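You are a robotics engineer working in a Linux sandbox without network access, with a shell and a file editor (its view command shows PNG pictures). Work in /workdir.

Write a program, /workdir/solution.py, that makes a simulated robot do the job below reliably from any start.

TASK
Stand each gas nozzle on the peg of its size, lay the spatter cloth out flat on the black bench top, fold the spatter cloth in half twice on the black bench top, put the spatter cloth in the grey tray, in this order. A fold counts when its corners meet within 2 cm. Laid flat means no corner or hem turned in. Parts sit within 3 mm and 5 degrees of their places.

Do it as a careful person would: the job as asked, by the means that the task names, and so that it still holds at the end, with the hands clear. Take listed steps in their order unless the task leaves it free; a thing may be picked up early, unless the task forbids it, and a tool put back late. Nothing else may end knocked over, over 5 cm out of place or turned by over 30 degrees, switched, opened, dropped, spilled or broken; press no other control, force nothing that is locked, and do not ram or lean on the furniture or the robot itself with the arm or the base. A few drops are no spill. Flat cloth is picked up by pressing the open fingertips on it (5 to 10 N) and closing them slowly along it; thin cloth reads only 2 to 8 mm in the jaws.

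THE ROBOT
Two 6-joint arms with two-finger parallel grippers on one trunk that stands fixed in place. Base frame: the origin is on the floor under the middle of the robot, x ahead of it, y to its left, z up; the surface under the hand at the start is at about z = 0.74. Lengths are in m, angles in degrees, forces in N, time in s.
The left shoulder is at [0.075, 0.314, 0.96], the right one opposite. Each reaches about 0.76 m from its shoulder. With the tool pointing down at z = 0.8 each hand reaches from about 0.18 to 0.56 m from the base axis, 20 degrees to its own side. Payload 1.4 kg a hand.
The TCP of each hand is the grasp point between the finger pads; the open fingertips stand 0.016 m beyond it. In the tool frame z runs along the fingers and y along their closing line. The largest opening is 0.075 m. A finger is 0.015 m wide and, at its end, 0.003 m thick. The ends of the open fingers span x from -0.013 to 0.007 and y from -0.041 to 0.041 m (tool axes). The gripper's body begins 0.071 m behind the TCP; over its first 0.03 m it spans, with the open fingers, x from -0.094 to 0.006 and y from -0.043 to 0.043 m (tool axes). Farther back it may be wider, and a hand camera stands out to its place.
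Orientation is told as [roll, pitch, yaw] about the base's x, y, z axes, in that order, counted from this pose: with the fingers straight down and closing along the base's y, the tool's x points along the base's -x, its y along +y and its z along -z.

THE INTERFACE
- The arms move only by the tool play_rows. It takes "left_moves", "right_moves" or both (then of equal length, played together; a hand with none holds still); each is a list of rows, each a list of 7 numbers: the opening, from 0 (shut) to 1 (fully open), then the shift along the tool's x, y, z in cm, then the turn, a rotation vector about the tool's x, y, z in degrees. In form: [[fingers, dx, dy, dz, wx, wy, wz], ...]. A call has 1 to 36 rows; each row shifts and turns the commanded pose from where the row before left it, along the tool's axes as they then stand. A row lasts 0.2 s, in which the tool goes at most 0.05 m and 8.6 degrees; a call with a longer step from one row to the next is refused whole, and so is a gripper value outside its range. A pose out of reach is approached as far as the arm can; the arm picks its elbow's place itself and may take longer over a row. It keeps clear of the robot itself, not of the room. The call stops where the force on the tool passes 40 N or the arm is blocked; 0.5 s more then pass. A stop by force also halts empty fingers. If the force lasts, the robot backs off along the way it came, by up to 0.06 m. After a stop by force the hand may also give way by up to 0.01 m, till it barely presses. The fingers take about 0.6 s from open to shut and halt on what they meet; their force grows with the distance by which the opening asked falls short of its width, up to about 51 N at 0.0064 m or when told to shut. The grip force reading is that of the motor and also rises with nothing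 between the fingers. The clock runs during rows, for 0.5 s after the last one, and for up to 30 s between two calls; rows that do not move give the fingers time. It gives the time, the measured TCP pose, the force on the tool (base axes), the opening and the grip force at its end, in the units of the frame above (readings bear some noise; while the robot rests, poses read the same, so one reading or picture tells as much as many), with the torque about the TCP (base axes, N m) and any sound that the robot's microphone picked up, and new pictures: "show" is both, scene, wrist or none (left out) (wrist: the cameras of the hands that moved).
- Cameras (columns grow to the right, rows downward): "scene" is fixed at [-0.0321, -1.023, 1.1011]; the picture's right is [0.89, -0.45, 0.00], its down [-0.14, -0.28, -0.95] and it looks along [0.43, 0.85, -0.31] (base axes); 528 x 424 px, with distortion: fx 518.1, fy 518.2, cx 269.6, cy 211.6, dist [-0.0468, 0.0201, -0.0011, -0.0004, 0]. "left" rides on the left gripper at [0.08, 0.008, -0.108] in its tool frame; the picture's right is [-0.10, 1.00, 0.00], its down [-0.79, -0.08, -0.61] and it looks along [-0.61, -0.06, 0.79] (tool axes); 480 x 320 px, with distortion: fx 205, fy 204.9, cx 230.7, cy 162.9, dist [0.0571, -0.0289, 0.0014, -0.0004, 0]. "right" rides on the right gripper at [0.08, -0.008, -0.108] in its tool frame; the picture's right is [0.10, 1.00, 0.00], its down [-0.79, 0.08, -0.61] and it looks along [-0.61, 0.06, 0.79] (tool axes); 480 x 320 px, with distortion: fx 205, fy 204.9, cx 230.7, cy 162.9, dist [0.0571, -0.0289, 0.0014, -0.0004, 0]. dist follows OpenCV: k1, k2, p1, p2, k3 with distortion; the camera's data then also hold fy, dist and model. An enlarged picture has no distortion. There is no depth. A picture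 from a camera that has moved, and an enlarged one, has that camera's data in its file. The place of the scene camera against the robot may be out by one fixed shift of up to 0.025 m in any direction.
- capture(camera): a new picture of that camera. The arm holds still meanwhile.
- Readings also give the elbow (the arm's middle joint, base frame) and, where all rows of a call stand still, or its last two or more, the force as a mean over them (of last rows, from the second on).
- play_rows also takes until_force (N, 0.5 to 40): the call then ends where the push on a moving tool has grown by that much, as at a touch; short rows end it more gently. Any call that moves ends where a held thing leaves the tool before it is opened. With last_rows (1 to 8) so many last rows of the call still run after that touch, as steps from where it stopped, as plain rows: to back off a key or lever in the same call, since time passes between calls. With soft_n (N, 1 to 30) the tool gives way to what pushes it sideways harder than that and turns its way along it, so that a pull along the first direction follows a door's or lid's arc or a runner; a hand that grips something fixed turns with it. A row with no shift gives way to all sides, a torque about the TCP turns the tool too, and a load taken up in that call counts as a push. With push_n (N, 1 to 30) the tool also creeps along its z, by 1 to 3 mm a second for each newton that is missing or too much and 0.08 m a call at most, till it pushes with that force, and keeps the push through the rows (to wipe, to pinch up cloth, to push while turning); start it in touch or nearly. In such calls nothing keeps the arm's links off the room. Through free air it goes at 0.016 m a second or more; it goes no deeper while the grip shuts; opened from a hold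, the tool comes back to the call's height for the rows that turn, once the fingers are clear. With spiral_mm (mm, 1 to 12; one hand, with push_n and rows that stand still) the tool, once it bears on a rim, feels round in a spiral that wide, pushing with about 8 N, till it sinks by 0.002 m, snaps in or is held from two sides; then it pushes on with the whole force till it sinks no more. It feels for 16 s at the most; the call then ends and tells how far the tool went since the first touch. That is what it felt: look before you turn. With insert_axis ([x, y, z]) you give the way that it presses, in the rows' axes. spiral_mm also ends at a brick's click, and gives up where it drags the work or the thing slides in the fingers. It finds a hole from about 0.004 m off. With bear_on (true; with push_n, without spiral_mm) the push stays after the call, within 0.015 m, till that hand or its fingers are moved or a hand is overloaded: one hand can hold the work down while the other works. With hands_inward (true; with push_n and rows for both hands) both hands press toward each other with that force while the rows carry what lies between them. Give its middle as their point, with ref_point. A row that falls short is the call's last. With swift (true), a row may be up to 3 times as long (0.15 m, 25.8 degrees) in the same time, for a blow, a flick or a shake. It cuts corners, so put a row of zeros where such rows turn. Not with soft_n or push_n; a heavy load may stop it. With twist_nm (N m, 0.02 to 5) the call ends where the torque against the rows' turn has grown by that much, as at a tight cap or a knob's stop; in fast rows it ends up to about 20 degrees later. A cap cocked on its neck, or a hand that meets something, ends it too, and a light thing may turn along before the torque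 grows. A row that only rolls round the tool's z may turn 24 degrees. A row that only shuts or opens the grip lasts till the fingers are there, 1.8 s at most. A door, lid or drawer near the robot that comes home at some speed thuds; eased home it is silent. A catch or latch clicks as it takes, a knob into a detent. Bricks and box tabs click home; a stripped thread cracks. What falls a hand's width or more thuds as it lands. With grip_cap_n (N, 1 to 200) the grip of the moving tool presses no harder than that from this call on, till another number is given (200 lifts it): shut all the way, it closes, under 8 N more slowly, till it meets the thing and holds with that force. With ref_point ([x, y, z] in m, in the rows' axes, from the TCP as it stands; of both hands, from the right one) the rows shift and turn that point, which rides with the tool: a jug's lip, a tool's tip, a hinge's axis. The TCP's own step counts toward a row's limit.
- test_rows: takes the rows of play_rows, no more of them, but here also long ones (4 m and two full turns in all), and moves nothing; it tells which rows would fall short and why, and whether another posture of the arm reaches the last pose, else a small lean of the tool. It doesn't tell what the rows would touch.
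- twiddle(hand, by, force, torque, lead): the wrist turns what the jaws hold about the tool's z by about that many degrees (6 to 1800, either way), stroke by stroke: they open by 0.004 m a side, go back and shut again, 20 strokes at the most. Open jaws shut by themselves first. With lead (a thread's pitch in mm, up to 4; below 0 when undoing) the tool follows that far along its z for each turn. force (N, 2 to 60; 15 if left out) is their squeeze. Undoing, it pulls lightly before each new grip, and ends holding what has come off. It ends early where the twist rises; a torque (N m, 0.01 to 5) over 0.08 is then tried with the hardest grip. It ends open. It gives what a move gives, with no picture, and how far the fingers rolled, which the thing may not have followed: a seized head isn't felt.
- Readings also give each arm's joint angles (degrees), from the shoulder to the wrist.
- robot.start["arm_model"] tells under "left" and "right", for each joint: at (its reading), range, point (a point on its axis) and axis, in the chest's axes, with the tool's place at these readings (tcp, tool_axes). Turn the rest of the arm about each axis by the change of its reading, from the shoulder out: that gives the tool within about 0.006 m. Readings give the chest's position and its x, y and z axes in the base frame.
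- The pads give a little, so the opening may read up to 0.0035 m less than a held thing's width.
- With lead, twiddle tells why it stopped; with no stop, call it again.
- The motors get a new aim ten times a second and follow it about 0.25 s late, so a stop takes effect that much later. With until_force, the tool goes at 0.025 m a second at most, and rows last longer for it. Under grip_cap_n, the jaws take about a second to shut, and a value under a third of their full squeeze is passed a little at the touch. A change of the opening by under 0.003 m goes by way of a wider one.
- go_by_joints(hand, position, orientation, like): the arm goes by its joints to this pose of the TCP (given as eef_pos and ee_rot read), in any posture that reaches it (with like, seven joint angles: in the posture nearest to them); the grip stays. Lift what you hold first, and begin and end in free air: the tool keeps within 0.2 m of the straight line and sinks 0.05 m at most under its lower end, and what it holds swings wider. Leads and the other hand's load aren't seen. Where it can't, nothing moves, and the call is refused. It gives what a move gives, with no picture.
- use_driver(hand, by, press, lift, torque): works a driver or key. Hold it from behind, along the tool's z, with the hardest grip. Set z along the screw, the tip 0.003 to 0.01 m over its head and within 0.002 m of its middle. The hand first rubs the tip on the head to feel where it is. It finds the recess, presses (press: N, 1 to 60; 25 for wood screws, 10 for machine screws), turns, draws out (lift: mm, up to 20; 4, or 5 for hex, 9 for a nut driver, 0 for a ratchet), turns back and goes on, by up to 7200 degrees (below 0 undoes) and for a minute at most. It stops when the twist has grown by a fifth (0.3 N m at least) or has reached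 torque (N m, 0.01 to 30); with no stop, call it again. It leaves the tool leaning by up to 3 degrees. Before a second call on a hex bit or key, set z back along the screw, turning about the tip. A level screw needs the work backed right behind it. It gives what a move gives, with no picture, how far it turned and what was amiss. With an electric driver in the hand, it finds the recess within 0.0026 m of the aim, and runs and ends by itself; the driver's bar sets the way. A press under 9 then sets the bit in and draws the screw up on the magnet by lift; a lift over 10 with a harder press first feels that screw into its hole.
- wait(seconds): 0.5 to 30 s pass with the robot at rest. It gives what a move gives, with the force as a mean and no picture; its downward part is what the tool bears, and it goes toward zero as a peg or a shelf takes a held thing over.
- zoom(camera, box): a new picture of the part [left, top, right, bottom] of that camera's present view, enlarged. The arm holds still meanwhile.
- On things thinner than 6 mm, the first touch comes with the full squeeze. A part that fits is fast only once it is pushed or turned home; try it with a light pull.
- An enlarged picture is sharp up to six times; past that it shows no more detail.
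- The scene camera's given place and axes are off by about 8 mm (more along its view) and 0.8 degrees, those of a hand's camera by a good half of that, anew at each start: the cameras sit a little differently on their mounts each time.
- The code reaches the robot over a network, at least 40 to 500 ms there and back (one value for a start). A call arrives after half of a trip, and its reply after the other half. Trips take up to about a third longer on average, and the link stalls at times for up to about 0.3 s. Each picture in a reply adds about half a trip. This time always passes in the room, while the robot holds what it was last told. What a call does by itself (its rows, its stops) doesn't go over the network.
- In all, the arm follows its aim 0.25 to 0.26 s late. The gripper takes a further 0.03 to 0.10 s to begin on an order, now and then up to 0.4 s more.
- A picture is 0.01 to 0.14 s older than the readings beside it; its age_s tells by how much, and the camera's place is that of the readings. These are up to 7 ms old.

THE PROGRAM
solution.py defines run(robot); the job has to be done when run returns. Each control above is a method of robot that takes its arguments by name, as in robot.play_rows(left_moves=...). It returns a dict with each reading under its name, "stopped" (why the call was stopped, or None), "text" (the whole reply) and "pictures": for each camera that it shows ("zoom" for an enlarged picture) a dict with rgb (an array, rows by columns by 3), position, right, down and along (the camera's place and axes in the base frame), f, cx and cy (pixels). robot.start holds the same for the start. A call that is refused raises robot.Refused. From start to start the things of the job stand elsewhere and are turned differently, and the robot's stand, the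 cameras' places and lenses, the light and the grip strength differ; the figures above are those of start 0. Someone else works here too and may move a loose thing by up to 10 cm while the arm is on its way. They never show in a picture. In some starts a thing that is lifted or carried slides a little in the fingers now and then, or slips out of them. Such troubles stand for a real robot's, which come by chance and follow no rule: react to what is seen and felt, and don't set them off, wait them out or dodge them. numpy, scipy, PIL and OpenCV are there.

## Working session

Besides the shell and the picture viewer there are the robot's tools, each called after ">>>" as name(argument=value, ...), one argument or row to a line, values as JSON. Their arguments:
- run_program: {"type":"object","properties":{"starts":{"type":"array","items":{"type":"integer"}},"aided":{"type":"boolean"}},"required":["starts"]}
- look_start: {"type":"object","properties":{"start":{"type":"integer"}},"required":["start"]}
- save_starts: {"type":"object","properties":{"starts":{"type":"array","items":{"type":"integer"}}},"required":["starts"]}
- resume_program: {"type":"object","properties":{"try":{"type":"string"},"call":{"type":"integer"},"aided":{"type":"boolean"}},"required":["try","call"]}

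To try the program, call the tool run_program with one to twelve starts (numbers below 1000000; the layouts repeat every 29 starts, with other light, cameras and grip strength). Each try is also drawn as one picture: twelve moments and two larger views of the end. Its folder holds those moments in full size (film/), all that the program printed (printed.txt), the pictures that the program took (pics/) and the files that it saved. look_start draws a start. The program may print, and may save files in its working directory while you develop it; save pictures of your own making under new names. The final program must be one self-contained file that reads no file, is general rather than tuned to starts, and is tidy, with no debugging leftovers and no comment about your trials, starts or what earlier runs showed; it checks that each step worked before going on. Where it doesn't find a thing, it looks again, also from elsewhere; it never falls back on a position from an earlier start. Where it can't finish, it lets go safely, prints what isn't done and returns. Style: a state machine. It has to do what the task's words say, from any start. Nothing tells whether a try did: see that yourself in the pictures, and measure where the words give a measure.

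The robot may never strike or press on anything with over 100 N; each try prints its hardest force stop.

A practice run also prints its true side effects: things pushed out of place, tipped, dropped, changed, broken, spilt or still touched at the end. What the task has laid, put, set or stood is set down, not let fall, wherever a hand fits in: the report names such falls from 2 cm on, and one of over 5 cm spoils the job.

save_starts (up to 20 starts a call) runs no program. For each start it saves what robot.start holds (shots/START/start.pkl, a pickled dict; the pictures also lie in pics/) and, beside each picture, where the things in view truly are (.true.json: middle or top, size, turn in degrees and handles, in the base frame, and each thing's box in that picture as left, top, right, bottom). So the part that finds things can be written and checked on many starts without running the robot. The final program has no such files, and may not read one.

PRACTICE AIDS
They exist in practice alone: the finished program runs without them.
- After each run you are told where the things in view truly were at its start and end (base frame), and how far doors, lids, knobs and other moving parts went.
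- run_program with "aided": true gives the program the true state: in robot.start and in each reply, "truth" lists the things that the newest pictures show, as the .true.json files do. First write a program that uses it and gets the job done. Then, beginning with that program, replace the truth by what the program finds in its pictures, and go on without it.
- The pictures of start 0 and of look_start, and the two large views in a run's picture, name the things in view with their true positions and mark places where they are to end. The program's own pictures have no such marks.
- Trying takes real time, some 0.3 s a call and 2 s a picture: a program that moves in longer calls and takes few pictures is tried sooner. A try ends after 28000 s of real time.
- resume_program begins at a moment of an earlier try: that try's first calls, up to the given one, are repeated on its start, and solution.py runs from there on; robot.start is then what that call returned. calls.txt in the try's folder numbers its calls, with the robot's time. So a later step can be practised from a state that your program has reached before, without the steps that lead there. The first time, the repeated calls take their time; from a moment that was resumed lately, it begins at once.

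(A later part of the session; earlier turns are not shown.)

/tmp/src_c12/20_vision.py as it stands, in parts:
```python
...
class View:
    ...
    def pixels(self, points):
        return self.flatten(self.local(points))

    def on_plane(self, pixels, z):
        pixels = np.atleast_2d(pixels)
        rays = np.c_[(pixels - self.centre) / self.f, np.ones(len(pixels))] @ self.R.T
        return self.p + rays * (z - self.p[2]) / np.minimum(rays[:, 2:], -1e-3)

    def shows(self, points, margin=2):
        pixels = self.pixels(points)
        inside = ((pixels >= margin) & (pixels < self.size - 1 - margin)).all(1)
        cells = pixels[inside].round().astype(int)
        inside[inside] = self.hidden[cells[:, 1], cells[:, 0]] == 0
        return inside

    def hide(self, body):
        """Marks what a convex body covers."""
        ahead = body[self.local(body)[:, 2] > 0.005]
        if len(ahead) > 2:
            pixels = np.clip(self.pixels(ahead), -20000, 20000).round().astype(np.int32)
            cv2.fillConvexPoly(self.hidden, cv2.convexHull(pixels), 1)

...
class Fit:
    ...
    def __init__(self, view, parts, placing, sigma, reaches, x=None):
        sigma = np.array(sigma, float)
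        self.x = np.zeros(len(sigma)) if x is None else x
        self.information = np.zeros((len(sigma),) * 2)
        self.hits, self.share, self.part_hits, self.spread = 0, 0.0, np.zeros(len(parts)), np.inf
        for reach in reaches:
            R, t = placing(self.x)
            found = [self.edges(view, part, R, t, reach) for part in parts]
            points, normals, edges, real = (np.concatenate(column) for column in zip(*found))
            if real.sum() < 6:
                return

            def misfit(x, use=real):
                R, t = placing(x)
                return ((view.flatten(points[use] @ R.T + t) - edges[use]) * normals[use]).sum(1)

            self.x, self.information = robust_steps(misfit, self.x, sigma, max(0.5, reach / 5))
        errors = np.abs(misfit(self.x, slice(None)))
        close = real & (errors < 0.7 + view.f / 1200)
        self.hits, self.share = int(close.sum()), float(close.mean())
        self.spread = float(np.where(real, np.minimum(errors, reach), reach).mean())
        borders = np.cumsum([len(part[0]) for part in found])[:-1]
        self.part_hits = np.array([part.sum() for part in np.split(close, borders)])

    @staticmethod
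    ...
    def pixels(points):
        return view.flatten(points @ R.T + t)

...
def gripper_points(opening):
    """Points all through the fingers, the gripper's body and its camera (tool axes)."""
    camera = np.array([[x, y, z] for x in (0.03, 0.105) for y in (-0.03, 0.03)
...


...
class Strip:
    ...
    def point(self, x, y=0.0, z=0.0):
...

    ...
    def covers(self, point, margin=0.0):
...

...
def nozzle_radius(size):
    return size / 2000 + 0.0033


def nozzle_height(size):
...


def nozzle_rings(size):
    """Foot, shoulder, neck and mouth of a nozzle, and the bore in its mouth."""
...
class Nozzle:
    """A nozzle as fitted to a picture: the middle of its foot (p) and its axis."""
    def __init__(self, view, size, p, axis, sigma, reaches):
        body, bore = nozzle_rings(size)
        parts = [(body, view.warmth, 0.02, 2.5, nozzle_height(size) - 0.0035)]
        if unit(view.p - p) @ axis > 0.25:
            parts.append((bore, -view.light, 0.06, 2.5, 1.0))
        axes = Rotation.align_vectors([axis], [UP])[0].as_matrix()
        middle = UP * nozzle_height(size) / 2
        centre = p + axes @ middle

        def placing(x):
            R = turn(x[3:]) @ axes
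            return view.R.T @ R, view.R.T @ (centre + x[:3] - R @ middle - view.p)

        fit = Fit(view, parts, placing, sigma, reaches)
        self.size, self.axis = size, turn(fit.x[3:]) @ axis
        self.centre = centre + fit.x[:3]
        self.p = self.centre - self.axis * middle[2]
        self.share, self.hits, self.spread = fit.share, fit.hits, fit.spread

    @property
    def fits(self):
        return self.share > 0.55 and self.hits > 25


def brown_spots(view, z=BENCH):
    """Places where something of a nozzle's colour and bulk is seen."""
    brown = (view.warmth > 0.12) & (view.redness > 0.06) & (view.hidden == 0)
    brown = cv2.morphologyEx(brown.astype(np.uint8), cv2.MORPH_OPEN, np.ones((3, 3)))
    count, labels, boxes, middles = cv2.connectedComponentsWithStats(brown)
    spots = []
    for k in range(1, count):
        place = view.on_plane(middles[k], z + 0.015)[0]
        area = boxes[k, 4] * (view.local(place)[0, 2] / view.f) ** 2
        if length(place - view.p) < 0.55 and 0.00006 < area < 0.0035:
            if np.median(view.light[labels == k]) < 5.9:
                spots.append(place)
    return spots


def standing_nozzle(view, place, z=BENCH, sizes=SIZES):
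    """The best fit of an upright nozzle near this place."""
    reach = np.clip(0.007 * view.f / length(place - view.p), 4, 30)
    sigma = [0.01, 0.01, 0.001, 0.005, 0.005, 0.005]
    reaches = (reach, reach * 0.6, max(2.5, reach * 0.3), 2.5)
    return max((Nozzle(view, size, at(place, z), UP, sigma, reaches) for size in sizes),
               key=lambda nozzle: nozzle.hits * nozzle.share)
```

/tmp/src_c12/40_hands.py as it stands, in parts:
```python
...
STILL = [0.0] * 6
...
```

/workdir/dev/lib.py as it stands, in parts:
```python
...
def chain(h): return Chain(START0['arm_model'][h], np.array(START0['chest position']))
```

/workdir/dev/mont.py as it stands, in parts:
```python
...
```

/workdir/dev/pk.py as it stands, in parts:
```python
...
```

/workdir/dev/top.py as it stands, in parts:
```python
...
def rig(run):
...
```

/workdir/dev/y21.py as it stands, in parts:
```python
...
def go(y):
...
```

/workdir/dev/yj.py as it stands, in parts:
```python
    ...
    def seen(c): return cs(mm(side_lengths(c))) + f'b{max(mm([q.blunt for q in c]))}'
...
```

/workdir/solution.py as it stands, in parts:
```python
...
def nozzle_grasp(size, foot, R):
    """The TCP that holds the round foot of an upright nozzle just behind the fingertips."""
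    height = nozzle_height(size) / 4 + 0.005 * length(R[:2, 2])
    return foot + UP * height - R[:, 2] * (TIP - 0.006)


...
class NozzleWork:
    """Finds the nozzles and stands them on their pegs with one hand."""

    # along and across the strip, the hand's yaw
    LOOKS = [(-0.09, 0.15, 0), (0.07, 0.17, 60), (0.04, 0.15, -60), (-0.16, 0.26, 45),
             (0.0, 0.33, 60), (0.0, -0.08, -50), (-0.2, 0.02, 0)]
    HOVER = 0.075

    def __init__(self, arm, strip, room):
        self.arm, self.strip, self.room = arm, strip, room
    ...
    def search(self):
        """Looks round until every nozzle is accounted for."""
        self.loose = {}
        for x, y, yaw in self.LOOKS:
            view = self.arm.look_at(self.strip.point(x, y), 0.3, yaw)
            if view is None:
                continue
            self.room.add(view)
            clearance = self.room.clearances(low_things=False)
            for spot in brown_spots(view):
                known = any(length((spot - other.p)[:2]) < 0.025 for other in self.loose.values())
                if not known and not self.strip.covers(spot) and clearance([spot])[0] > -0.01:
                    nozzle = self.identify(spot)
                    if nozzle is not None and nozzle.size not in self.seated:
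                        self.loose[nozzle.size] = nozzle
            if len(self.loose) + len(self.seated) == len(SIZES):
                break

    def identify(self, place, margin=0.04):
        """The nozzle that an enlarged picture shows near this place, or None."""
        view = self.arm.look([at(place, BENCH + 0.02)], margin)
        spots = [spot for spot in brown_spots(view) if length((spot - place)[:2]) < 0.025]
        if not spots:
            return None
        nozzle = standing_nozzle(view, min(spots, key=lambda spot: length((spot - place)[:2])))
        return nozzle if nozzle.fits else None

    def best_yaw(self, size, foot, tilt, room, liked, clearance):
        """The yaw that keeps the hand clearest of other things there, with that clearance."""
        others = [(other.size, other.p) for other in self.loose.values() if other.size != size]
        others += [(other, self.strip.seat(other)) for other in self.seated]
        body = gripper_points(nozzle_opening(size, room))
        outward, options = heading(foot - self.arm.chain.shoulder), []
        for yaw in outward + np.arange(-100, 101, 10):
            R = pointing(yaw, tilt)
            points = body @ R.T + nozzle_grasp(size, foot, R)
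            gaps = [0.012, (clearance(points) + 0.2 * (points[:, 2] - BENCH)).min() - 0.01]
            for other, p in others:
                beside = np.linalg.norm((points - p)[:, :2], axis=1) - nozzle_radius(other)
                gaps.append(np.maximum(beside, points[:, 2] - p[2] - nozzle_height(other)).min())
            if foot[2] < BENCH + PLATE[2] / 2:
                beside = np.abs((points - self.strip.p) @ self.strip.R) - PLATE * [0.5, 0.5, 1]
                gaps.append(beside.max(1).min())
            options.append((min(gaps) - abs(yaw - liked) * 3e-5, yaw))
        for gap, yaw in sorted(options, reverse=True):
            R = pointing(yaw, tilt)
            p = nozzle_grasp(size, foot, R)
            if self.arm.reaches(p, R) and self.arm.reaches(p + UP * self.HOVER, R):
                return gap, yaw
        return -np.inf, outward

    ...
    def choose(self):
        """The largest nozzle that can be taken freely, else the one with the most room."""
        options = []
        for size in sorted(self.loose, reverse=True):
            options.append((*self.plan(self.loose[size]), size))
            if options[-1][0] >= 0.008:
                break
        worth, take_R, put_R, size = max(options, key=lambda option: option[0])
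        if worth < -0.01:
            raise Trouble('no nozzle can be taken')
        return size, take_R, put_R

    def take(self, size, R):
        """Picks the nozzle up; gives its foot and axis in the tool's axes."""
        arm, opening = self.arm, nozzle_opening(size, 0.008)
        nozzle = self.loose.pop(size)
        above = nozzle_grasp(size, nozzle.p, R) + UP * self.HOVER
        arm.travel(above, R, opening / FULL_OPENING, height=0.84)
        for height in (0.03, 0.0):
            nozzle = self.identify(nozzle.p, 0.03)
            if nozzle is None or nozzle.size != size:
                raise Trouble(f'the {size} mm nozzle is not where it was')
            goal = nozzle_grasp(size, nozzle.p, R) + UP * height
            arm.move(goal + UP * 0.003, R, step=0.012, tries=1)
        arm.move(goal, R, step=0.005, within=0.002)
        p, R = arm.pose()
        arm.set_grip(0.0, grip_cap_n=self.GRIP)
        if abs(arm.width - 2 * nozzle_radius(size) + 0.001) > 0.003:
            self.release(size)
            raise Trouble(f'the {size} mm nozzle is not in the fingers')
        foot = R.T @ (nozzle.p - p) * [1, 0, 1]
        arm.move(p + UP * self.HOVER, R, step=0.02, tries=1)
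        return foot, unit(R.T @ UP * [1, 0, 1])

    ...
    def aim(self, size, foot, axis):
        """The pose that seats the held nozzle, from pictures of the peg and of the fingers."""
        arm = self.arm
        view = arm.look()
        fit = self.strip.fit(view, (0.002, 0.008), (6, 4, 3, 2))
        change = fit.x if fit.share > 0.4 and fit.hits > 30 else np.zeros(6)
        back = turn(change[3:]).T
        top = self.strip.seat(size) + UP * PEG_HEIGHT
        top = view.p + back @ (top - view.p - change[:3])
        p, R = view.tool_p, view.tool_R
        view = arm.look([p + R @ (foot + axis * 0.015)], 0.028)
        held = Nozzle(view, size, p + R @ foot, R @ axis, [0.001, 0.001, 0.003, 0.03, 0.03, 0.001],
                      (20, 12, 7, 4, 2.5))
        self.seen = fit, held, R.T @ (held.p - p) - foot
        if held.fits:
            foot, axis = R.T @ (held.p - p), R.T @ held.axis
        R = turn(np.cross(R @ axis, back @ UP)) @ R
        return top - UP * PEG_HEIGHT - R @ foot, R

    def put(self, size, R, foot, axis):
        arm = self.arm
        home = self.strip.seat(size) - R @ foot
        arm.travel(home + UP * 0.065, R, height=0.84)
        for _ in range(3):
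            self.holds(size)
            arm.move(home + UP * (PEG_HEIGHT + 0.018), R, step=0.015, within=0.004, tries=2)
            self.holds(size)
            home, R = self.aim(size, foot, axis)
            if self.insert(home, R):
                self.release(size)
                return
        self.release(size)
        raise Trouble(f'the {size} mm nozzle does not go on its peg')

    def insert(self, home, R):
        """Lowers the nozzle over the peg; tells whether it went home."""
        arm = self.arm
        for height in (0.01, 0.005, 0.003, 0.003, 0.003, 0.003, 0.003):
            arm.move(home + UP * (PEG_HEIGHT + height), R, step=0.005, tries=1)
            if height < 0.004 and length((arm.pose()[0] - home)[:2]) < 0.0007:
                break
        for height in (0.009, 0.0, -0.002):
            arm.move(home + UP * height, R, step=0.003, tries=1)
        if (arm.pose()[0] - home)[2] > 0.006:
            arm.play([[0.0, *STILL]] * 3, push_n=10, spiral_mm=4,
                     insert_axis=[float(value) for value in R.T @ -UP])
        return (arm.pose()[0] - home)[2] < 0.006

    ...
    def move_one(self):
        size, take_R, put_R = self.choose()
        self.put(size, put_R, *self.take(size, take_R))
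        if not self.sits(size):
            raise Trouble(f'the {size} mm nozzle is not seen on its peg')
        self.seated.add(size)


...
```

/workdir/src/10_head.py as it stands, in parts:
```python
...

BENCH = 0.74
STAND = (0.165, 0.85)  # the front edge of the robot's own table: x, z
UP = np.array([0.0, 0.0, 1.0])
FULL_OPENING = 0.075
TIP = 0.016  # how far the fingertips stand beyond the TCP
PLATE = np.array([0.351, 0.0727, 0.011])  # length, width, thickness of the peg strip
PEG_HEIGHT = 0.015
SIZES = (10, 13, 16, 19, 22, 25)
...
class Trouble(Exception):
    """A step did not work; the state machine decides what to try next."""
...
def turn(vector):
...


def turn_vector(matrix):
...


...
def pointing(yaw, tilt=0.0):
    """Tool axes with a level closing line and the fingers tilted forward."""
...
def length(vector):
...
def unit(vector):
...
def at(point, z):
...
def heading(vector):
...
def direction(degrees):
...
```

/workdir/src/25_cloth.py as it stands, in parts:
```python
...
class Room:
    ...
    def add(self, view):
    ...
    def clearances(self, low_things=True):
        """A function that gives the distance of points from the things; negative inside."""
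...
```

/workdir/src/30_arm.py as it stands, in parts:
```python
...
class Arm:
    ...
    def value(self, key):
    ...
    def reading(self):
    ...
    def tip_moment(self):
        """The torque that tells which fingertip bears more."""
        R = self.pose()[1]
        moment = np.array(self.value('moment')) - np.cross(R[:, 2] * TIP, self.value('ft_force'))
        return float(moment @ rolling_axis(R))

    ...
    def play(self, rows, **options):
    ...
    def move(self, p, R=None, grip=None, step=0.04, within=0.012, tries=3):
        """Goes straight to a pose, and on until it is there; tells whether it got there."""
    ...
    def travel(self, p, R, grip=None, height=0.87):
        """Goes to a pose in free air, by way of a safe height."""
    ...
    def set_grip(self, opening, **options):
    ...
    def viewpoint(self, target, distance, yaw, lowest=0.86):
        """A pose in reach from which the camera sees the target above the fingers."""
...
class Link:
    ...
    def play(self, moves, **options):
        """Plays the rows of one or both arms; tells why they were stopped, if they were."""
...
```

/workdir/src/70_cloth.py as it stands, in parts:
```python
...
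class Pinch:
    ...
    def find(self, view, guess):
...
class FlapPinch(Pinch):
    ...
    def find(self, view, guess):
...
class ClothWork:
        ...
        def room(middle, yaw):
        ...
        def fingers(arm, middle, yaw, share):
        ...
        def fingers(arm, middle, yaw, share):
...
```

```bash
cd /workdir; cp -r src /tmp/src_c13; cat > src/60_nozzles.py <<'E'


# ---------------------------------------------------------------- standing the nozzles

def upright_grasp(size, foot, R):
    """The TCP that holds the round foot of an upright nozzle just behind the fingertips."""
    height = nozzle_height(size) / 4 + 0.0025 + 0.005 * length(R[:2, 2])
    return foot + UP * height - R[:, 2] * (TIP - 0.006)


def lying_grasp(nozzle, forward, tilt):
    """The pose that holds a lying nozzle across its foot; the hand faces the foot or, with -1, the mouth."""
    R = pointing(heading(-forward * nozzle.axis), tilt)
    middle = nozzle.p + nozzle.axis * 0.36 * nozzle_height(nozzle.size)
    p = middle - R[:, 2] * (TIP - 0.005)
    lowest = p[2] + R[2, 2] * TIP - 0.007 * abs(R[2, 0])
    return p + UP * max(0.0, middle[2] - nozzle_radius(nozzle.size) + 0.0045 - lowest), R


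def nozzle_opening(size, room):
    return 2 * (nozzle_radius(size) + room)


class NozzleWork:
    """Finds the nozzles and stands them on their pegs with one hand."""

    # along and across the strip, the hand's yaw
    LOOKS = [(-0.09, 0.15, 0), (0.07, 0.17, 60), (0.04, 0.15, -60), (-0.16, 0.26, 45),
             (0.0, 0.33, 60), (0.0, -0.08, -50), (-0.2, 0.02, 0), (0.14, 0.0, 0), (-0.05, 0.0, 80),
             (-0.05, 0.0, -80), (-0.14, -0.16, -40), (0.15, 0.35, 30), (-0.1, 0.45, 70)]
    HOVER = 0.075
    ROOMY = 0.008

    def __init__(self, arm, strip, room):
        self.arm, self.strip, self.room = arm, strip, room
        self.loose, self.seated = {}, set()
        self.clearance = self.origin = None

    # ---- looking

    def look(self, around=None, margin=0.0):
        """A picture in which the nozzles on their pegs are covered."""
        view = self.arm.look(around, margin)
        for size in self.seated:
            view.hide(nozzle_rings(size)[0] * [1.3, 1.3, 1.1] + self.strip.seat(size))
        return view

    def search(self):
        """Looks round until every nozzle is accounted for."""
        self.loose = {}
        for x, y, yaw in self.LOOKS:
            if len(self.loose) + len(self.seated) == len(SIZES):
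                break
            pose = self.arm.viewpoint(self.strip.point(x, y), 0.3, yaw)
            if pose is None:
                continue
            self.arm.travel(*pose, grip=1.0)
            view = self.look()
            self.room.add(view)
            self.clearance = self.room.clearances(low_things=False)
            for spot in brown_spots(view):
                known = any(length((spot - other.centre)[:2]) < 0.02 for other in self.loose.values())
                if not known and self.clearance([spot])[0] > -0.01:
                    self.enter(self.identify(spot))

    def enter(self, nozzle):
        if nozzle is None or nozzle.size in self.seated:
            return
        if nozzle.upright and length(nozzle.p - self.strip.seat(nozzle.size)) < 0.007:
            self.seated.add(nozzle.size)
            self.loose.pop(nozzle.size, None)
        else:
            self.loose[nozzle.size] = nozzle

    def identify(self, place, margin=0.04, finders=(standing_nozzle, lying_nozzle)):
        """The nozzle that an enlarged picture shows near this place, or None."""
        view = self.look([at(place, BENCH + 0.02)], margin)
        spots = [spot for spot in brown_spots(view) if length((spot - place)[:2]) < 0.025]
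        if not spots:
            return None
        spot = min(spots, key=lambda spot: length((spot - place)[:2]))
        floor = BENCH + PLATE[2] if self.strip.covers(spot) else FLOOR
        nozzle = max((find(view, spot, floor) for find in finders), key=lambda nozzle: nozzle.worth)
        return nozzle if nozzle.fits else None

    # ---- planning

    def gap(self, size, p, R, room):
        """How clear of everything but this nozzle and its peg the open gripper stays at a pose."""
        body = gripper_points(nozzle_opening(size, room))
        points = body @ R.T + p
        heights = points[:, 2] - BENCH
        gaps = [0.012, (self.clearance(points) + 0.2 * heights).min() - 0.01,
                heights[body[:, 2] < -0.05].min(),
                np.maximum(points[:, 0] - STAND[0], points[:, 2] - STAND[1]).min() + 0.008]
        if not self.strip.covers(p + R[:, 2] * 0.01):
            beside = np.abs((points - self.strip.p) @ self.strip.R) - PLATE * [0.5, 0.5, 1]
            gaps.append(beside.max(1).min())
        rods = [(other.p, other.axis, nozzle_radius(other.size), nozzle_height(other.size))
                for other in self.loose.values() if other.size != size]
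        rods += [(self.strip.seat(other), UP, nozzle_radius(other), nozzle_height(other))
                 if other in self.seated else (self.strip.seat(other), UP, other / 2000, PEG_HEIGHT)
                 for other in SIZES if other != size]
        for foot, axis, radius, height in rods:
            along = (points - foot) @ axis
            beside = np.linalg.norm(np.cross(points - foot, axis), axis=1) - radius
            gaps.append(np.max([beside, along - height, -along], axis=0).min())
        return min(gaps)

    def way_out(self, R):
        """The way in which the hand comes and goes; leant back, it has to follow its fingers."""
        return UP if R[2, 0] <= 0 else -R[:, 2]

    def reaches(self, p, R):
        return self.arm.reaches(p, R) and self.arm.reaches(p + self.way_out(R) * self.HOVER, R)

    def best_yaw(self, size, foot, tilt, room, liked):
        """The yaw that keeps the hand clearest of other things there, with that clearance."""
        outward, options = heading(foot - self.arm.chain.shoulder), []
        for yaw in outward + np.arange(-100, 101, 10):
            R = pointing(yaw, tilt)
            gap = self.gap(size, upright_grasp(size, foot, R), R, room)
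            options.append((gap - abs(yaw - liked) * 3e-5, yaw))
        for gap, yaw in sorted(options, reverse=True):
            R = pointing(yaw, tilt)
            if self.reaches(upright_grasp(size, foot, R), R):
                return gap, yaw
        return -np.inf, outward

    def plan(self, nozzle):
        """The worth of the best way to move an upright nozzle, and the hand's axes at both ends."""
        seat, plans = self.strip.seat(nozzle.size), [(-np.inf, None, None)]
        for tilt in (0, 10, 20, 28, 35, 41, 46, 49):
            put_gap, put_yaw = self.best_yaw(nozzle.size, seat, tilt, 0.005, 0)
            if put_gap > -np.inf:
                gap, yaw = self.best_yaw(nozzle.size, nozzle.p, tilt, 0.008, put_yaw)
                plans.append((min(gap, put_gap, self.ROOMY), pointing(yaw, tilt), pointing(put_yaw, tilt)))
                if plans[-1][0] >= self.ROOMY:
                    break
        return max(plans, key=lambda plan: plan[0])

    def choose(self):
        """The largest upright nozzle that can be taken freely, else the one with the most room."""
        options = [(-np.inf, None, None, None)]
        for size in sorted(self.loose, reverse=True):
            if self.loose[size].upright:
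                options.append((*self.plan(self.loose[size]), self.loose[size]))
                if options[-1][0] >= self.ROOMY:
                    break
        return max(options, key=lambda option: option[0])

    def lying_grasps(self, nozzle):
        """The gap, the hand's facing and its tilt for each grasp in reach."""
        grasps = []
        for forward, tilt in itertools.product((1, -1), (-38, -32, -20, 0, 15, 28, 36, 41, 45)):
            pose = lying_grasp(nozzle, forward, tilt)
            if self.reaches(*pose):
                grasps.append((self.gap(nozzle.size, *pose, 0.006), forward, tilt))
        return grasps

    def settings(self, nozzle, grasp, tilt):
        """Free poses with this tilt that set the held nozzle down, each with the nozzle as it then is."""
        foot, axis = grasp[1].T @ (nozzle.p - grasp[0]), grasp[1].T @ nozzle.axis
        places = [self.strip.point(x, y) for x in (-0.04, 0.02, -0.1, 0.08) for y in (0.14, 0.2, 0.1)]
        others = [other.centre for other in self.loose.values() if other.size != nozzle.size]
        for place, yaw in itertools.product(places, (0, 60, -60, 90, -90, 30, -30)):
            R, moved = pointing(yaw, tilt), copy.copy(nozzle)
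            moved.axis = R @ axis
            moved.p = at(place, FLOOR + nozzle_radius(nozzle.size) * length(moved.axis[:2]))
            p = moved.p - R @ foot
            if (all(length((other - place)[:2]) > 0.06 for other in others)
                    and self.gap(nozzle.size, p, R, 0.008) > 0.004 and self.reaches(p, R)):
                yield (p, R), moved

    def righting(self, nozzle):
        """A grasp from which one turn of the hand stands the lying nozzle up, and that pose."""
        grasps = [grasp[1:] for grasp in self.lying_grasps(nozzle) if grasp[0] > 0.002]
        for swing, (forward, tilt) in itertools.product((84, 78, 73), grasps):
            if -38 <= tilt - forward * swing <= 46:
                grasp = lying_grasp(nozzle, forward, tilt)
                for pose, _ in self.settings(nozzle, grasp, tilt - forward * swing):
                    return forward, tilt, pose
        return None

    def shifting(self, nozzle):
        """A grasp and a pose that lay the nozzle down where it can be stood up."""
        for gap, forward, tilt in sorted(self.lying_grasps(nozzle), reverse=True):
            if gap > -0.006:
                for pose, moved in self.settings(nozzle, lying_grasp(nozzle, forward, tilt), tilt):
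                    if self.righting(moved):
                        return forward, tilt, pose
        return None

    # ---- handling

    def take(self, nozzle, grasp, room):
        """Picks the nozzle up at the pose grasp(nozzle); gives its foot and axis in the tool's axes."""
        arm, size = self.arm, nozzle.size
        finders = [standing_nozzle if nozzle.upright else lying_nozzle]
        p, R = grasp(nozzle)
        way = self.way_out(R)
        arm.travel(p + way * self.HOVER, R, nozzle_opening(size, room) / FULL_OPENING, height=0.84)
        for height in (0.033, 0.003):
            nozzle = self.identify(nozzle.centre, 0.03, finders)
            if nozzle is None or nozzle.size != size or length(turn_vector(R.T @ grasp(nozzle)[1])) > 0.5:
                raise Trouble(f'the {size} mm nozzle is not where it was')
            p, R = grasp(nozzle)
            arm.move(p + way * height, R, step=0.012, tries=1)
        arm.move(p, R, step=0.005, within=0.002)
        self.origin = p, R = arm.pose()
        arm.set_grip(0.0)
        if abs(arm.width - 2 * nozzle_radius(size) + 0.0014) > 0.003:
            self.release()
            raise Trouble(f'the {size} mm nozzle is not in the fingers')
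        del self.loose[size]
        arm.move(p + way * self.HOVER, R, step=0.02, tries=1)
        return R.T @ (nozzle.p - p) * [1, 0, 1], unit(R.T @ nozzle.axis * [1, 0, 1])

    def holds(self):
        return self.arm.grip == 0 and self.arm.width > 0.008

    def check_hold(self):
        if not self.holds():
            raise Trouble('the nozzle has slipped out')

    def creep(self, shift):
        self.arm.play([[0.0, *(self.arm.reading()[1].T @ shift * 100), 0, 0, 0]])

    def release(self):
        arm = self.arm
        p, R = arm.pose()
        width = max(arm.width, 0.02)
        arm.play([[(width + more) / FULL_OPENING, *STILL] for more in (0.005, 0.012, 0.012)])
        arm.move(p + self.way_out(R) * 0.065, R, step=0.015, tries=1)

    def set_down(self, p, R):
        """Lowers the held nozzle till the bench bears it, and lets go."""
        arm = self.arm
        arm.travel(p + UP * 0.05, R, height=0.85)
        arm.move(p + UP * 0.012, R, step=0.012, within=0.004, tries=2)
        start = arm.pose()[0][2]
        for count in range(1, 11):
            self.creep(at(0.5 * (p - arm.pose()[0]), -0.002))
            if arm.pose()[0][2] - start + 0.002 * count > 0.005:
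                break
        self.release()

    def put_down(self):
        """Takes a nozzle that the hand still holds back to where it was, and lifts the hand clear."""
        if self.holds():
            self.set_down(*self.origin)
        p, R = self.arm.pose()
        if p[2] < 0.82:
            self.arm.move(at(p, 0.84), R, step=0.02, tries=1)

    def aim(self, size, foot, axis):
        """The pose that seats the held nozzle, from pictures of the peg and of the fingers."""
        view = self.arm.look()
        fit = self.strip.fit(view, (0.002, 0.008), (6, 4, 3, 2))
        change = fit.x if fit.share > 0.4 and fit.hits > 30 else np.zeros(6)
        back = turn(change[3:]).T
        top = view.p + back @ (self.strip.seat(size) + UP * PEG_HEIGHT - view.p - change[:3])
        p, R = view.tool_p, view.tool_R
        view = self.arm.look([p + R @ (foot + axis * 0.015)], 0.028)
        held = max((Nozzle(view, size, p + R @ foot, R @ axis, [shift, shift, 0.003, swing, swing, 0.001],
                           (20, 12, 7, 4, 2.5)) for shift, swing in ((0.001, 0.03), (0.003, 0.15))),
                   key=lambda held: held.worth * (1.0 if held.axis @ R @ axis > 0.998 else 0.85))
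        if held.share > 0.45:
            foot, axis = R.T @ (held.p - p), R.T @ held.axis
        R = turn(np.cross(R @ axis, back @ UP)) @ R
        return top - UP * PEG_HEIGHT - R @ foot, R

    def line_up(self, top, R):
        """Brings the nozzle just over the peg's head; the soft joints need many small steps."""
        self.arm.move(top + UP * 0.01, R, step=0.004, tries=1)
        for _ in range(12):
            gap = top - self.arm.pose()[0]
            sink = np.clip(gap[2] + 0.0035, -0.002, 0.001)
            if length(gap[:2]) < 0.0007 and sink > -0.001:
                break
            self.creep(at(np.clip(0.55 * gap, -0.002, 0.002), sink))

    def feel_round(self, top, yaw):
        """Slides the nozzle about on the peg's head till it drops."""
        arm, level = self.arm, self.arm.pose()[0][2]
        offsets = [direction(yaw + angle) * radius for radius, step in ((0.0015, 60), (0.003, 30))
                   for angle in range(180, 540, step)]
        for offset in offsets:
            for attempt in range(3):
                gap, force = (top - arm.pose()[0])[:2] + offset, arm.value('ft_force')[2]
                if attempt and length(gap) < 0.0006:
                    break
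                self.creep(at(np.clip(0.7 * gap, -0.0015, 0.0015), -0.001 * (force < 3) + 0.0007 * (force > 7)))
                if arm.pose()[0][2] < level - 0.003 or not self.holds():
                    return

    def insert(self, home, R):
        """Lowers the nozzle over the peg; tells whether it went home."""
        arm, top = self.arm, home + UP * PEG_HEIGHT
        self.line_up(top, R)
        self.check_hold()
        start = arm.pose()[0][2]
        for count in range(1, 13):
            self.creep(at(0.5 * (top - arm.pose()[0]), -0.0015))
            if arm.pose()[0][2] < top[2] - 0.007:
                break
            if arm.pose()[0][2] - start + 0.0015 * count > 0.004:
                self.feel_round(top, heading(-R[:, 0]))
                break
        for _ in range(8):
            level = arm.pose()[0][2]
            self.creep(-UP * 0.003)
            if arm.value('ft_force')[2] > 8 and level - arm.pose()[0][2] < 0.001:
                break
        self.check_hold()
        return arm.pose()[0][2] - home[2] < 0.006

    def sits(self, size, place):
        """Whether an enlarged picture shows this nozzle down on its peg."""
        nozzle = standing_nozzle(self.look([place + UP * 0.02], 0.035), place, place[2], [size])
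        return nozzle.fits and length(nozzle.p - place) < 0.006

    def seat(self, nozzle, take_R, put_R):
        arm, size = self.arm, nozzle.size
        foot, axis = self.take(nozzle, lambda seen: (upright_grasp(size, seen.p, take_R), take_R), 0.008)
        home, R = self.strip.seat(size) - put_R @ foot, put_R
        self.check_hold()
        arm.travel(home + UP * 0.065, R, height=0.84)
        for ahead in (0.0, -0.002, 0.002):
            self.check_hold()
            arm.move(home + UP * (PEG_HEIGHT + 0.018), R, step=0.012, within=0.004, tries=2)
            self.check_hold()
            home, R = self.aim(size, foot, axis)
            if self.insert(home + at(direction(heading(-R[:, 0])) * ahead, 0), R):
                break
        else:
            raise Trouble(f'the {size} mm nozzle does not go on its peg')
        p, R = arm.pose()
        self.release()
        if not self.sits(size, at(p + R @ foot, self.strip.seat(size)[2])):
            raise Trouble(f'the {size} mm nozzle is not seen on its peg')
        self.seated.add(size)

    def stand_up(self, nozzle):
        """Stands a lying nozzle on the bench, or else lays it where that can be done."""
        plan = self.righting(nozzle) or self.shifting(nozzle)
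        if plan is None:
            raise Trouble(f'the {nozzle.size} mm nozzle lies out of reach')
        forward, tilt, (p, R) = plan
        foot, _ = self.take(nozzle, lambda seen: lying_grasp(seen, forward, tilt), 0.006)
        self.check_hold()
        self.set_down(p, R)
        self.enter(self.identify(p + R @ foot))

    def move_one(self):
        worth, take_R, put_R, nozzle = self.choose()
        lying = [other for other in self.loose.values() if not other.upright]
        if lying and worth < 0.003:
            self.stand_up(max(lying, key=lambda other: max(self.lying_grasps(other), default=(-1,))))
        elif worth > -0.01:
            self.seat(nozzle, take_R, put_R)
        else:
            raise Trouble('no nozzle can be taken')
E
python - <<'E'
import re
p='/workdir/src/10_head.py'; s=open(p).read()
s=s.replace("BENCH = 0.74\n","BENCH = 0.74\nFLOOR = BENCH - 0.0025  # the bench top for cameras set by the strip, which stands a little above it\n"); open(p,'w').write(s)
p='/workdir/src/20_vision.py'; s=open(p).read()
s=s.replace("size / 2000 + 0.0033","size / 2000 + 0.0035")
s=s.replace("""        self.share, self.hits, self.spread = fit.share, fit.hits, fit.spread

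    @property
    def fits(self):
        return self.share > 0.55 and self.hits > 25
""","""        self.share, self.worth = fit.share, fit.hits * fit.share
        self.fits = fit.share > 0.55 and fit.hits > 25
        self.upright = self.axis[2] > 0.7
""")
s=s[:s.index("def standing_nozzle")]+'''def nozzle_reaches(view, place):
    reach = np.clip(0.007 * view.f / length(place - view.p), 4, 30)
    return reach, reach * 0.6, max(2.5, reach * 0.3), 2.5


def standing_nozzle(view, place, z, sizes=SIZES):
    """The best fit of an upright nozzle near this place."""
    sigma = [0.01, 0.01, 0.001, 0.005, 0.005, 0.005]
    return max((Nozzle(view, size, at(place, z), UP, sigma, nozzle_reaches(view, place))
                for size in sizes), key=lambda nozzle: nozzle.worth)


def lying_nozzle(view, place, z):
    """The best fit of a nozzle that lies on its side near this place."""
    def fit(size, axis):
        centre = view.on_plane(view.pixels(place), z + nozzle_radius(size))[0]
        return Nozzle(view, size, centre - axis * nozzle_height(size) / 2, axis,
                      [0.006, 0.006, 0.001, 0.03, 0.03, 0.3], nozzle_reaches(view, place))

    rough = sorted((fit(size, at(direction(yaw), 0)) for size in (13, 22) for yaw in range(0, 360, 30)),
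                   key=lambda nozzle: -nozzle.worth)
    return max((fit(size, unit(at(nozzle.axis, 0))) for nozzle in rough[:3] for size in SIZES),
               key=lambda nozzle: nozzle.worth)
'''
s=s.replace("self.hits, self.share, self.part_hits, self.spread = 0, 0.0, np.zeros(len(parts)), np.inf","self.hits, self.share = 0, 0.0")
s=s.replace("""        self.spread = float(np.where(real, np.minimum(errors, reach), reach).mean())
        borders = np.cumsum([len(part[0]) for part in found])[:-1]
        self.part_hits = np.array([part.sum() for part in np.split(close, borders)])
""","")
s=s.replace("def brown_spots(view, z=BENCH):","def brown_spots(view):").replace("view.on_plane(middles[k], z + 0.015)","view.on_plane(middles[k], BENCH + 0.015)")
open(p,'w').write(s)
E
grep -l "slipped" runs/*/printed.txt | tr '\n' ' '
cat > dev/lytest.py <<'E'
import sys,time; __name__='x'; exec(open('/workdir/dev/top.py').read())
NAMES = dict(zip('ten thirteen sixteen nineteen twenty-two twenty-five'.split(),SIZES))
for run in sys.argv[1:]:
    P,view,arms,strip=rig(run); st=[]
    for p in P:
        if p['cam']=='left' and p['state']['left_finger_force']<3 and p['truth'] and p['box'] is not None:
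            v=view(p)
            for t in p['truth']:
                if 'gas nozzle' in t['name'] and t['foot_top_z'][0]<.75:
                    c=np.array(t['centre']); u=v.pixels(c)[0]; size=NAMES[t['name'].split()[0]]
                    if not (v.shows(c)[0] and np.all(np.abs(u-v.size/2)<v.size*.2)): continue
                    sp=[q for q in brown_spots(v) if length((q-c)[:2])<.025]
                    if not sp: print('no spot',p['n'],size); continue
                    t0=time.time(); a=standing_nozzle(v,sp[0],FLOOR); b=lying_nozzle(v,sp[0],FLOOR)
                    if t['tilt']>10 or a.size!=size or b.worth>.7*a.worth or not a.fits:
                        print(run,p['n'],size,'tilt',t['tilt'],'| st',a.size,round(a.worth),round(a.share,2),'| ly',b.size,round(b.worth),round(b.share,2),b.axis.round(2),((b.centre-c)*1000).round(),t.get('yaw'),round(time.time()-t0,1))
                    else: st.append((a.share,b.worth/a.worth))
    print(run,len(st),np.min(st,0).round(2) if st else '',np.max(st,0).round(2) if st else '')
E
for r in 042_start1 042_start20 042_start26 042_start6; do python dev/lytest.py $r > /tmp/ly_$r.txt 2>&1 & done; wait; cat /tmp/ly_042*.txt; nproc
```

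```text
runs/036_start2/printed.txt runs/037_start2/printed.txt runs/037_start20/printed.txt runs/037_start24/printed.txt runs/037_start26/printed.txt runs/037_start6/printed.txt runs/042_start20/printed.txt runs/042_start6/printed.txt runs/044_start1/printed.txt runs/044_start2/printed.txt runs/068_start3/printed.txt runs/071_start24/printed.txt runs/072_start24/printed.txt runs/076_start16/printed.txt 042_start1 10 25 tilt 0 | st 25 83 0.74 | ly 22 69 0.78 [ 1.    0.07 -0.01] [ 10.  -7. -11.] 113.0 0.2
042_start1 11 22 tilt 0 | st 22 56 0.65 | ly 22 60 0.79 [ 0.97 -0.24  0.01] [ 11. -11. -10.] 152.0 0.2
042_start1 338 10 tilt 90 | st 13 6 0.23 | ly 10 41 0.61 [-0.82  0.57 -0.01] [ 0. -3. -3.] 46.0 0.9
042_start1 344 10 tilt 90 | st 25 6 0.17 | ly 10 35 0.49 [-0.56  0.83 -0.  ] [ 3. -4. -3.] 46.0 0.7
042_start1 347 10 tilt 90 | st 13 7 0.22 | ly 10 43 0.55 [-0.57  0.82 -0.03] [ 2. -6. -3.] 46.0 0.7
042_start1 393 10 tilt 90 | st 10 6 0.26 | ly 10 41 0.61 [-0.83  0.56 -0.01] [ 0. -3. -3.] 46.0 0.7
042_start1 398 10 tilt 90 | st 13 6 0.21 | ly 13 39 0.53 [-0.84  0.55  0.01] [ 2. -2. -1.] 46.0 0.7
042_start1 401 10 tilt 90 | st 13 7 0.22 | ly 10 117 1.0 [ 0.71 -0.7   0.01] [ 4. -9. -3.] 46.0 0.7
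042_start1 17 [0.71 0.08] [1.   0.61]
042_start20 24 [0.64 0.08] [1.   0.59]
042_start26 22 [0.74 0.06] [1.   0.56]
042_start6 133 13 tilt 0 | st 13 133 0.89 | ly 13 99 0.86 [ 0.91  0.42 -0.  ] [ 12.  -2. -10.] 172.0 0.3
042_start6 137 19 tilt 105 | st 13 9 0.25 | ly 19 83 0.68 [-0.69  0.72 -0.01] [ 5. -3. -1.] -129.0 0.5
042_start6 336 19 tilt 105 | st 10 9 0.28 | ly 19 79 0.66 [-0.69  0.72 -0.  ] [ 4. -3. -1.] -129.0 0.7
042_start6 20 [0.69 0.05] [1.  0.6]
2
```

```bash
cd /workdir; python dev/pk.py a 4 1 '042_start1=#338,344,347,398,401' '042_start6=#137,336'; for r in 036_start2 037_start2 037_start20 037_start24 037_start26 037_start6; do python dev/lytest.py $r 2>&1 | grep -v "tilt 0" | cut -c1-150; done
```

```text
no spot 108 19
036_start2 111 19 tilt 105 | st 16 7 0.22 | ly 16 46 0.52 [-0.23 -0.97 -0.01] [-2. -8. -1.] -44.0 0.3
no spot 114 19
no spot 117 19
no spot 195 19
036_start2 198 19 tilt 105 | st 16 9 0.24 | ly 19 68 0.65 [-0.07  1.   -0.02] [-0. -3. -1.] -44.0 0.3
no spot 201 19
no spot 204 19
no spot 245 19
036_start2 248 19 tilt 105 | st 16 9 0.25 | ly 16 47 0.52 [-0.23 -0.97 -0.01] [-2. -7. -1.] -44.0 0.3
no spot 251 19
no spot 254 19
036_start2 24 [0.62 0.08] [0.97 0.66]
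037_start2 300 16 tilt 105 | st 10 6 0.24 | ly 16 101 0.82 [ 0.93 -0.36 -0.02] [-2. -1. -2.] -141.0 0.3
037_start2 314 13 tilt 90 | st 19 5 0.19 | ly 13 117 1.0 [ 0.   -1.    0.01] [-1. -2. -3.] -179.0 0.3
037_start2 324 13 tilt 90 | st 13 9 0.25 | ly 13 136 0.97 [ 0.   -1.   -0.01] [ 0. -4. -2.] -179.0 0.3
037_start2 328 13 tilt 90 | st 16 4 0.15 | ly 13 139 0.99 [ 0.01 -1.   -0.01] [-0. -3. -3.] -179.0 0.3
no spot 341 16
037_start2 369 13 tilt 90 | st 22 9 0.24 | ly 13 116 0.99 [ 0.   -1.    0.01] [-0. -4. -3.] -179.0 0.3
037_start2 377 13 tilt 90 | st 13 9 0.25 | ly 13 129 0.94 [ 0.   -1.   -0.01] [ 1. -5. -2.] -179.0 0.3
037_start2 381 13 tilt 90 | st 16 4 0.16 | ly 13 139 0.99 [ 0.01 -1.   -0.01] [-0. -3. -3.] -179.0 0.3
no spot 393 16
037_start2 31 [0.66 0.07] [0.98 0.66]
037_start20 54 25 tilt 106 | st 25 10 0.27 | ly 25 61 0.7 [0.84 0.55 0.02] [-4.  0.  0.] 142.0 0.2
037_start20 68 25 tilt 106 | st 22 26 0.39 | ly 22 63 0.66 [ 0.99  0.14 -0.03] [-3. -4. -1.] 142.0 0.3
037_start20 73 25 tilt 106 | st 19 36 0.57 | ly 19 43 0.75 [ 0.97 -0.26 -0.01] [-4. -7. -2.] 142.0 0.2
037_start20 88 25 tilt 106 | st 25 10 0.27 | ly 25 51 0.65 [0.83 0.56 0.02] [-4. -0.  0.] 142.0 0.2
037_start20 102 25 tilt 106 | st 22 26 0.39 | ly 22 63 0.66 [ 0.99  0.16 -0.03] [-3. -3. -1.] 142.0 0.3
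037_start20 107 25 tilt 106 | st 19 30 0.52 | ly 19 40 0.72 [ 0.97 -0.26 -0.01] [-4. -7. -2.] 142.0 0.2
037_start20 200 25 tilt 106 | st 25 14 0.31 | ly 25 58 0.69 [0.83 0.55 0.01] [-3. -1.  0.] 142.0 0.2
037_start20 214 25 tilt 106 | st 19 24 0.39 | ly 22 72 0.7 [ 0.99  0.12 -0.02] [-3. -5. -0.] 142.0 0.3
037_start20 219 25 tilt 106 | st 13 17 0.45 | ly 19 44 0.75 [ 0.98 -0.21 -0.01] [-4. -7. -2.] 142.0 0.2
037_start20 30 [0.68 0.06] [0.98 0.65]
037_start24 0  
037_start26 79 25 tilt 106 | st 16 6 0.24 | ly 22 35 0.64 [-0.24 -0.97 -0.01] [-3.  1. -1.] -17.0 0.2
037_start26 93 25 tilt 106 | st 19 6 0.19 | ly 25 75 0.62 [-0.3  -0.95  0.  ] [1. 0. 0.] -17.0 0.3
037_start26 159 25 tilt 106 | st 16 13 0.35 | ly 22 38 0.66 [-0.35 -0.94 -0.01] [-3.  1. -1.] -17.0 0.2
037_start26 175 25 tilt 106 | st 10 8 0.25 | ly 25 83 0.65 [-0.29 -0.96  0.  ] [1. 1. 0.] -17.0 0.3
037_start26 286 25 tilt 106 | st 16 6 0.25 | ly 22 34 0.65 [-0.22 -0.98 -0.01] [-3.  1. -1.] -17.0 0.2
037_start26 300 25 tilt 106 | st 10 7 0.25 | ly 25 85 0.66 [-0.29 -0.96  0.  ] [1. 1. 0.] -17.0 0.3
037_start26 318 25 tilt 106 | st 16 3 0.18 | ly 22 32 0.64 [-0.26 -0.96 -0.01] [-3.  1. -1.] -17.0 0.2
037_start26 334 25 tilt 106 | st 10 8 0.26 | ly 25 83 0.65 [-0.29 -0.96  0.01] [ 1.  1. -0.] -17.0 0.3
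037_start26 391 13 tilt 104 | st 22 8 0.2 | ly 13 109 0.88 [ 0.99  0.13 -0.01] [-3.  1. -2.] -74.0 0.3
037_start26 400 13 tilt 104 | st 25 6 0.16 | ly 13 92 0.75 [ 0.99  0.14 -0.  ] [-0.  1. -3.] -74.0 0.3
037_start26 419 13 tilt 104 | st 16 24 0.44 | ly 13 71 0.86 [ 1.   -0.   -0.01] [ 2.  1. -2.] -74.0 0.3
037_start26 34 [0.75 0.06] [0.99 0.68]
no spot 64 13
037_start6 25 [0.66 0.05] [1.   0.69]
```

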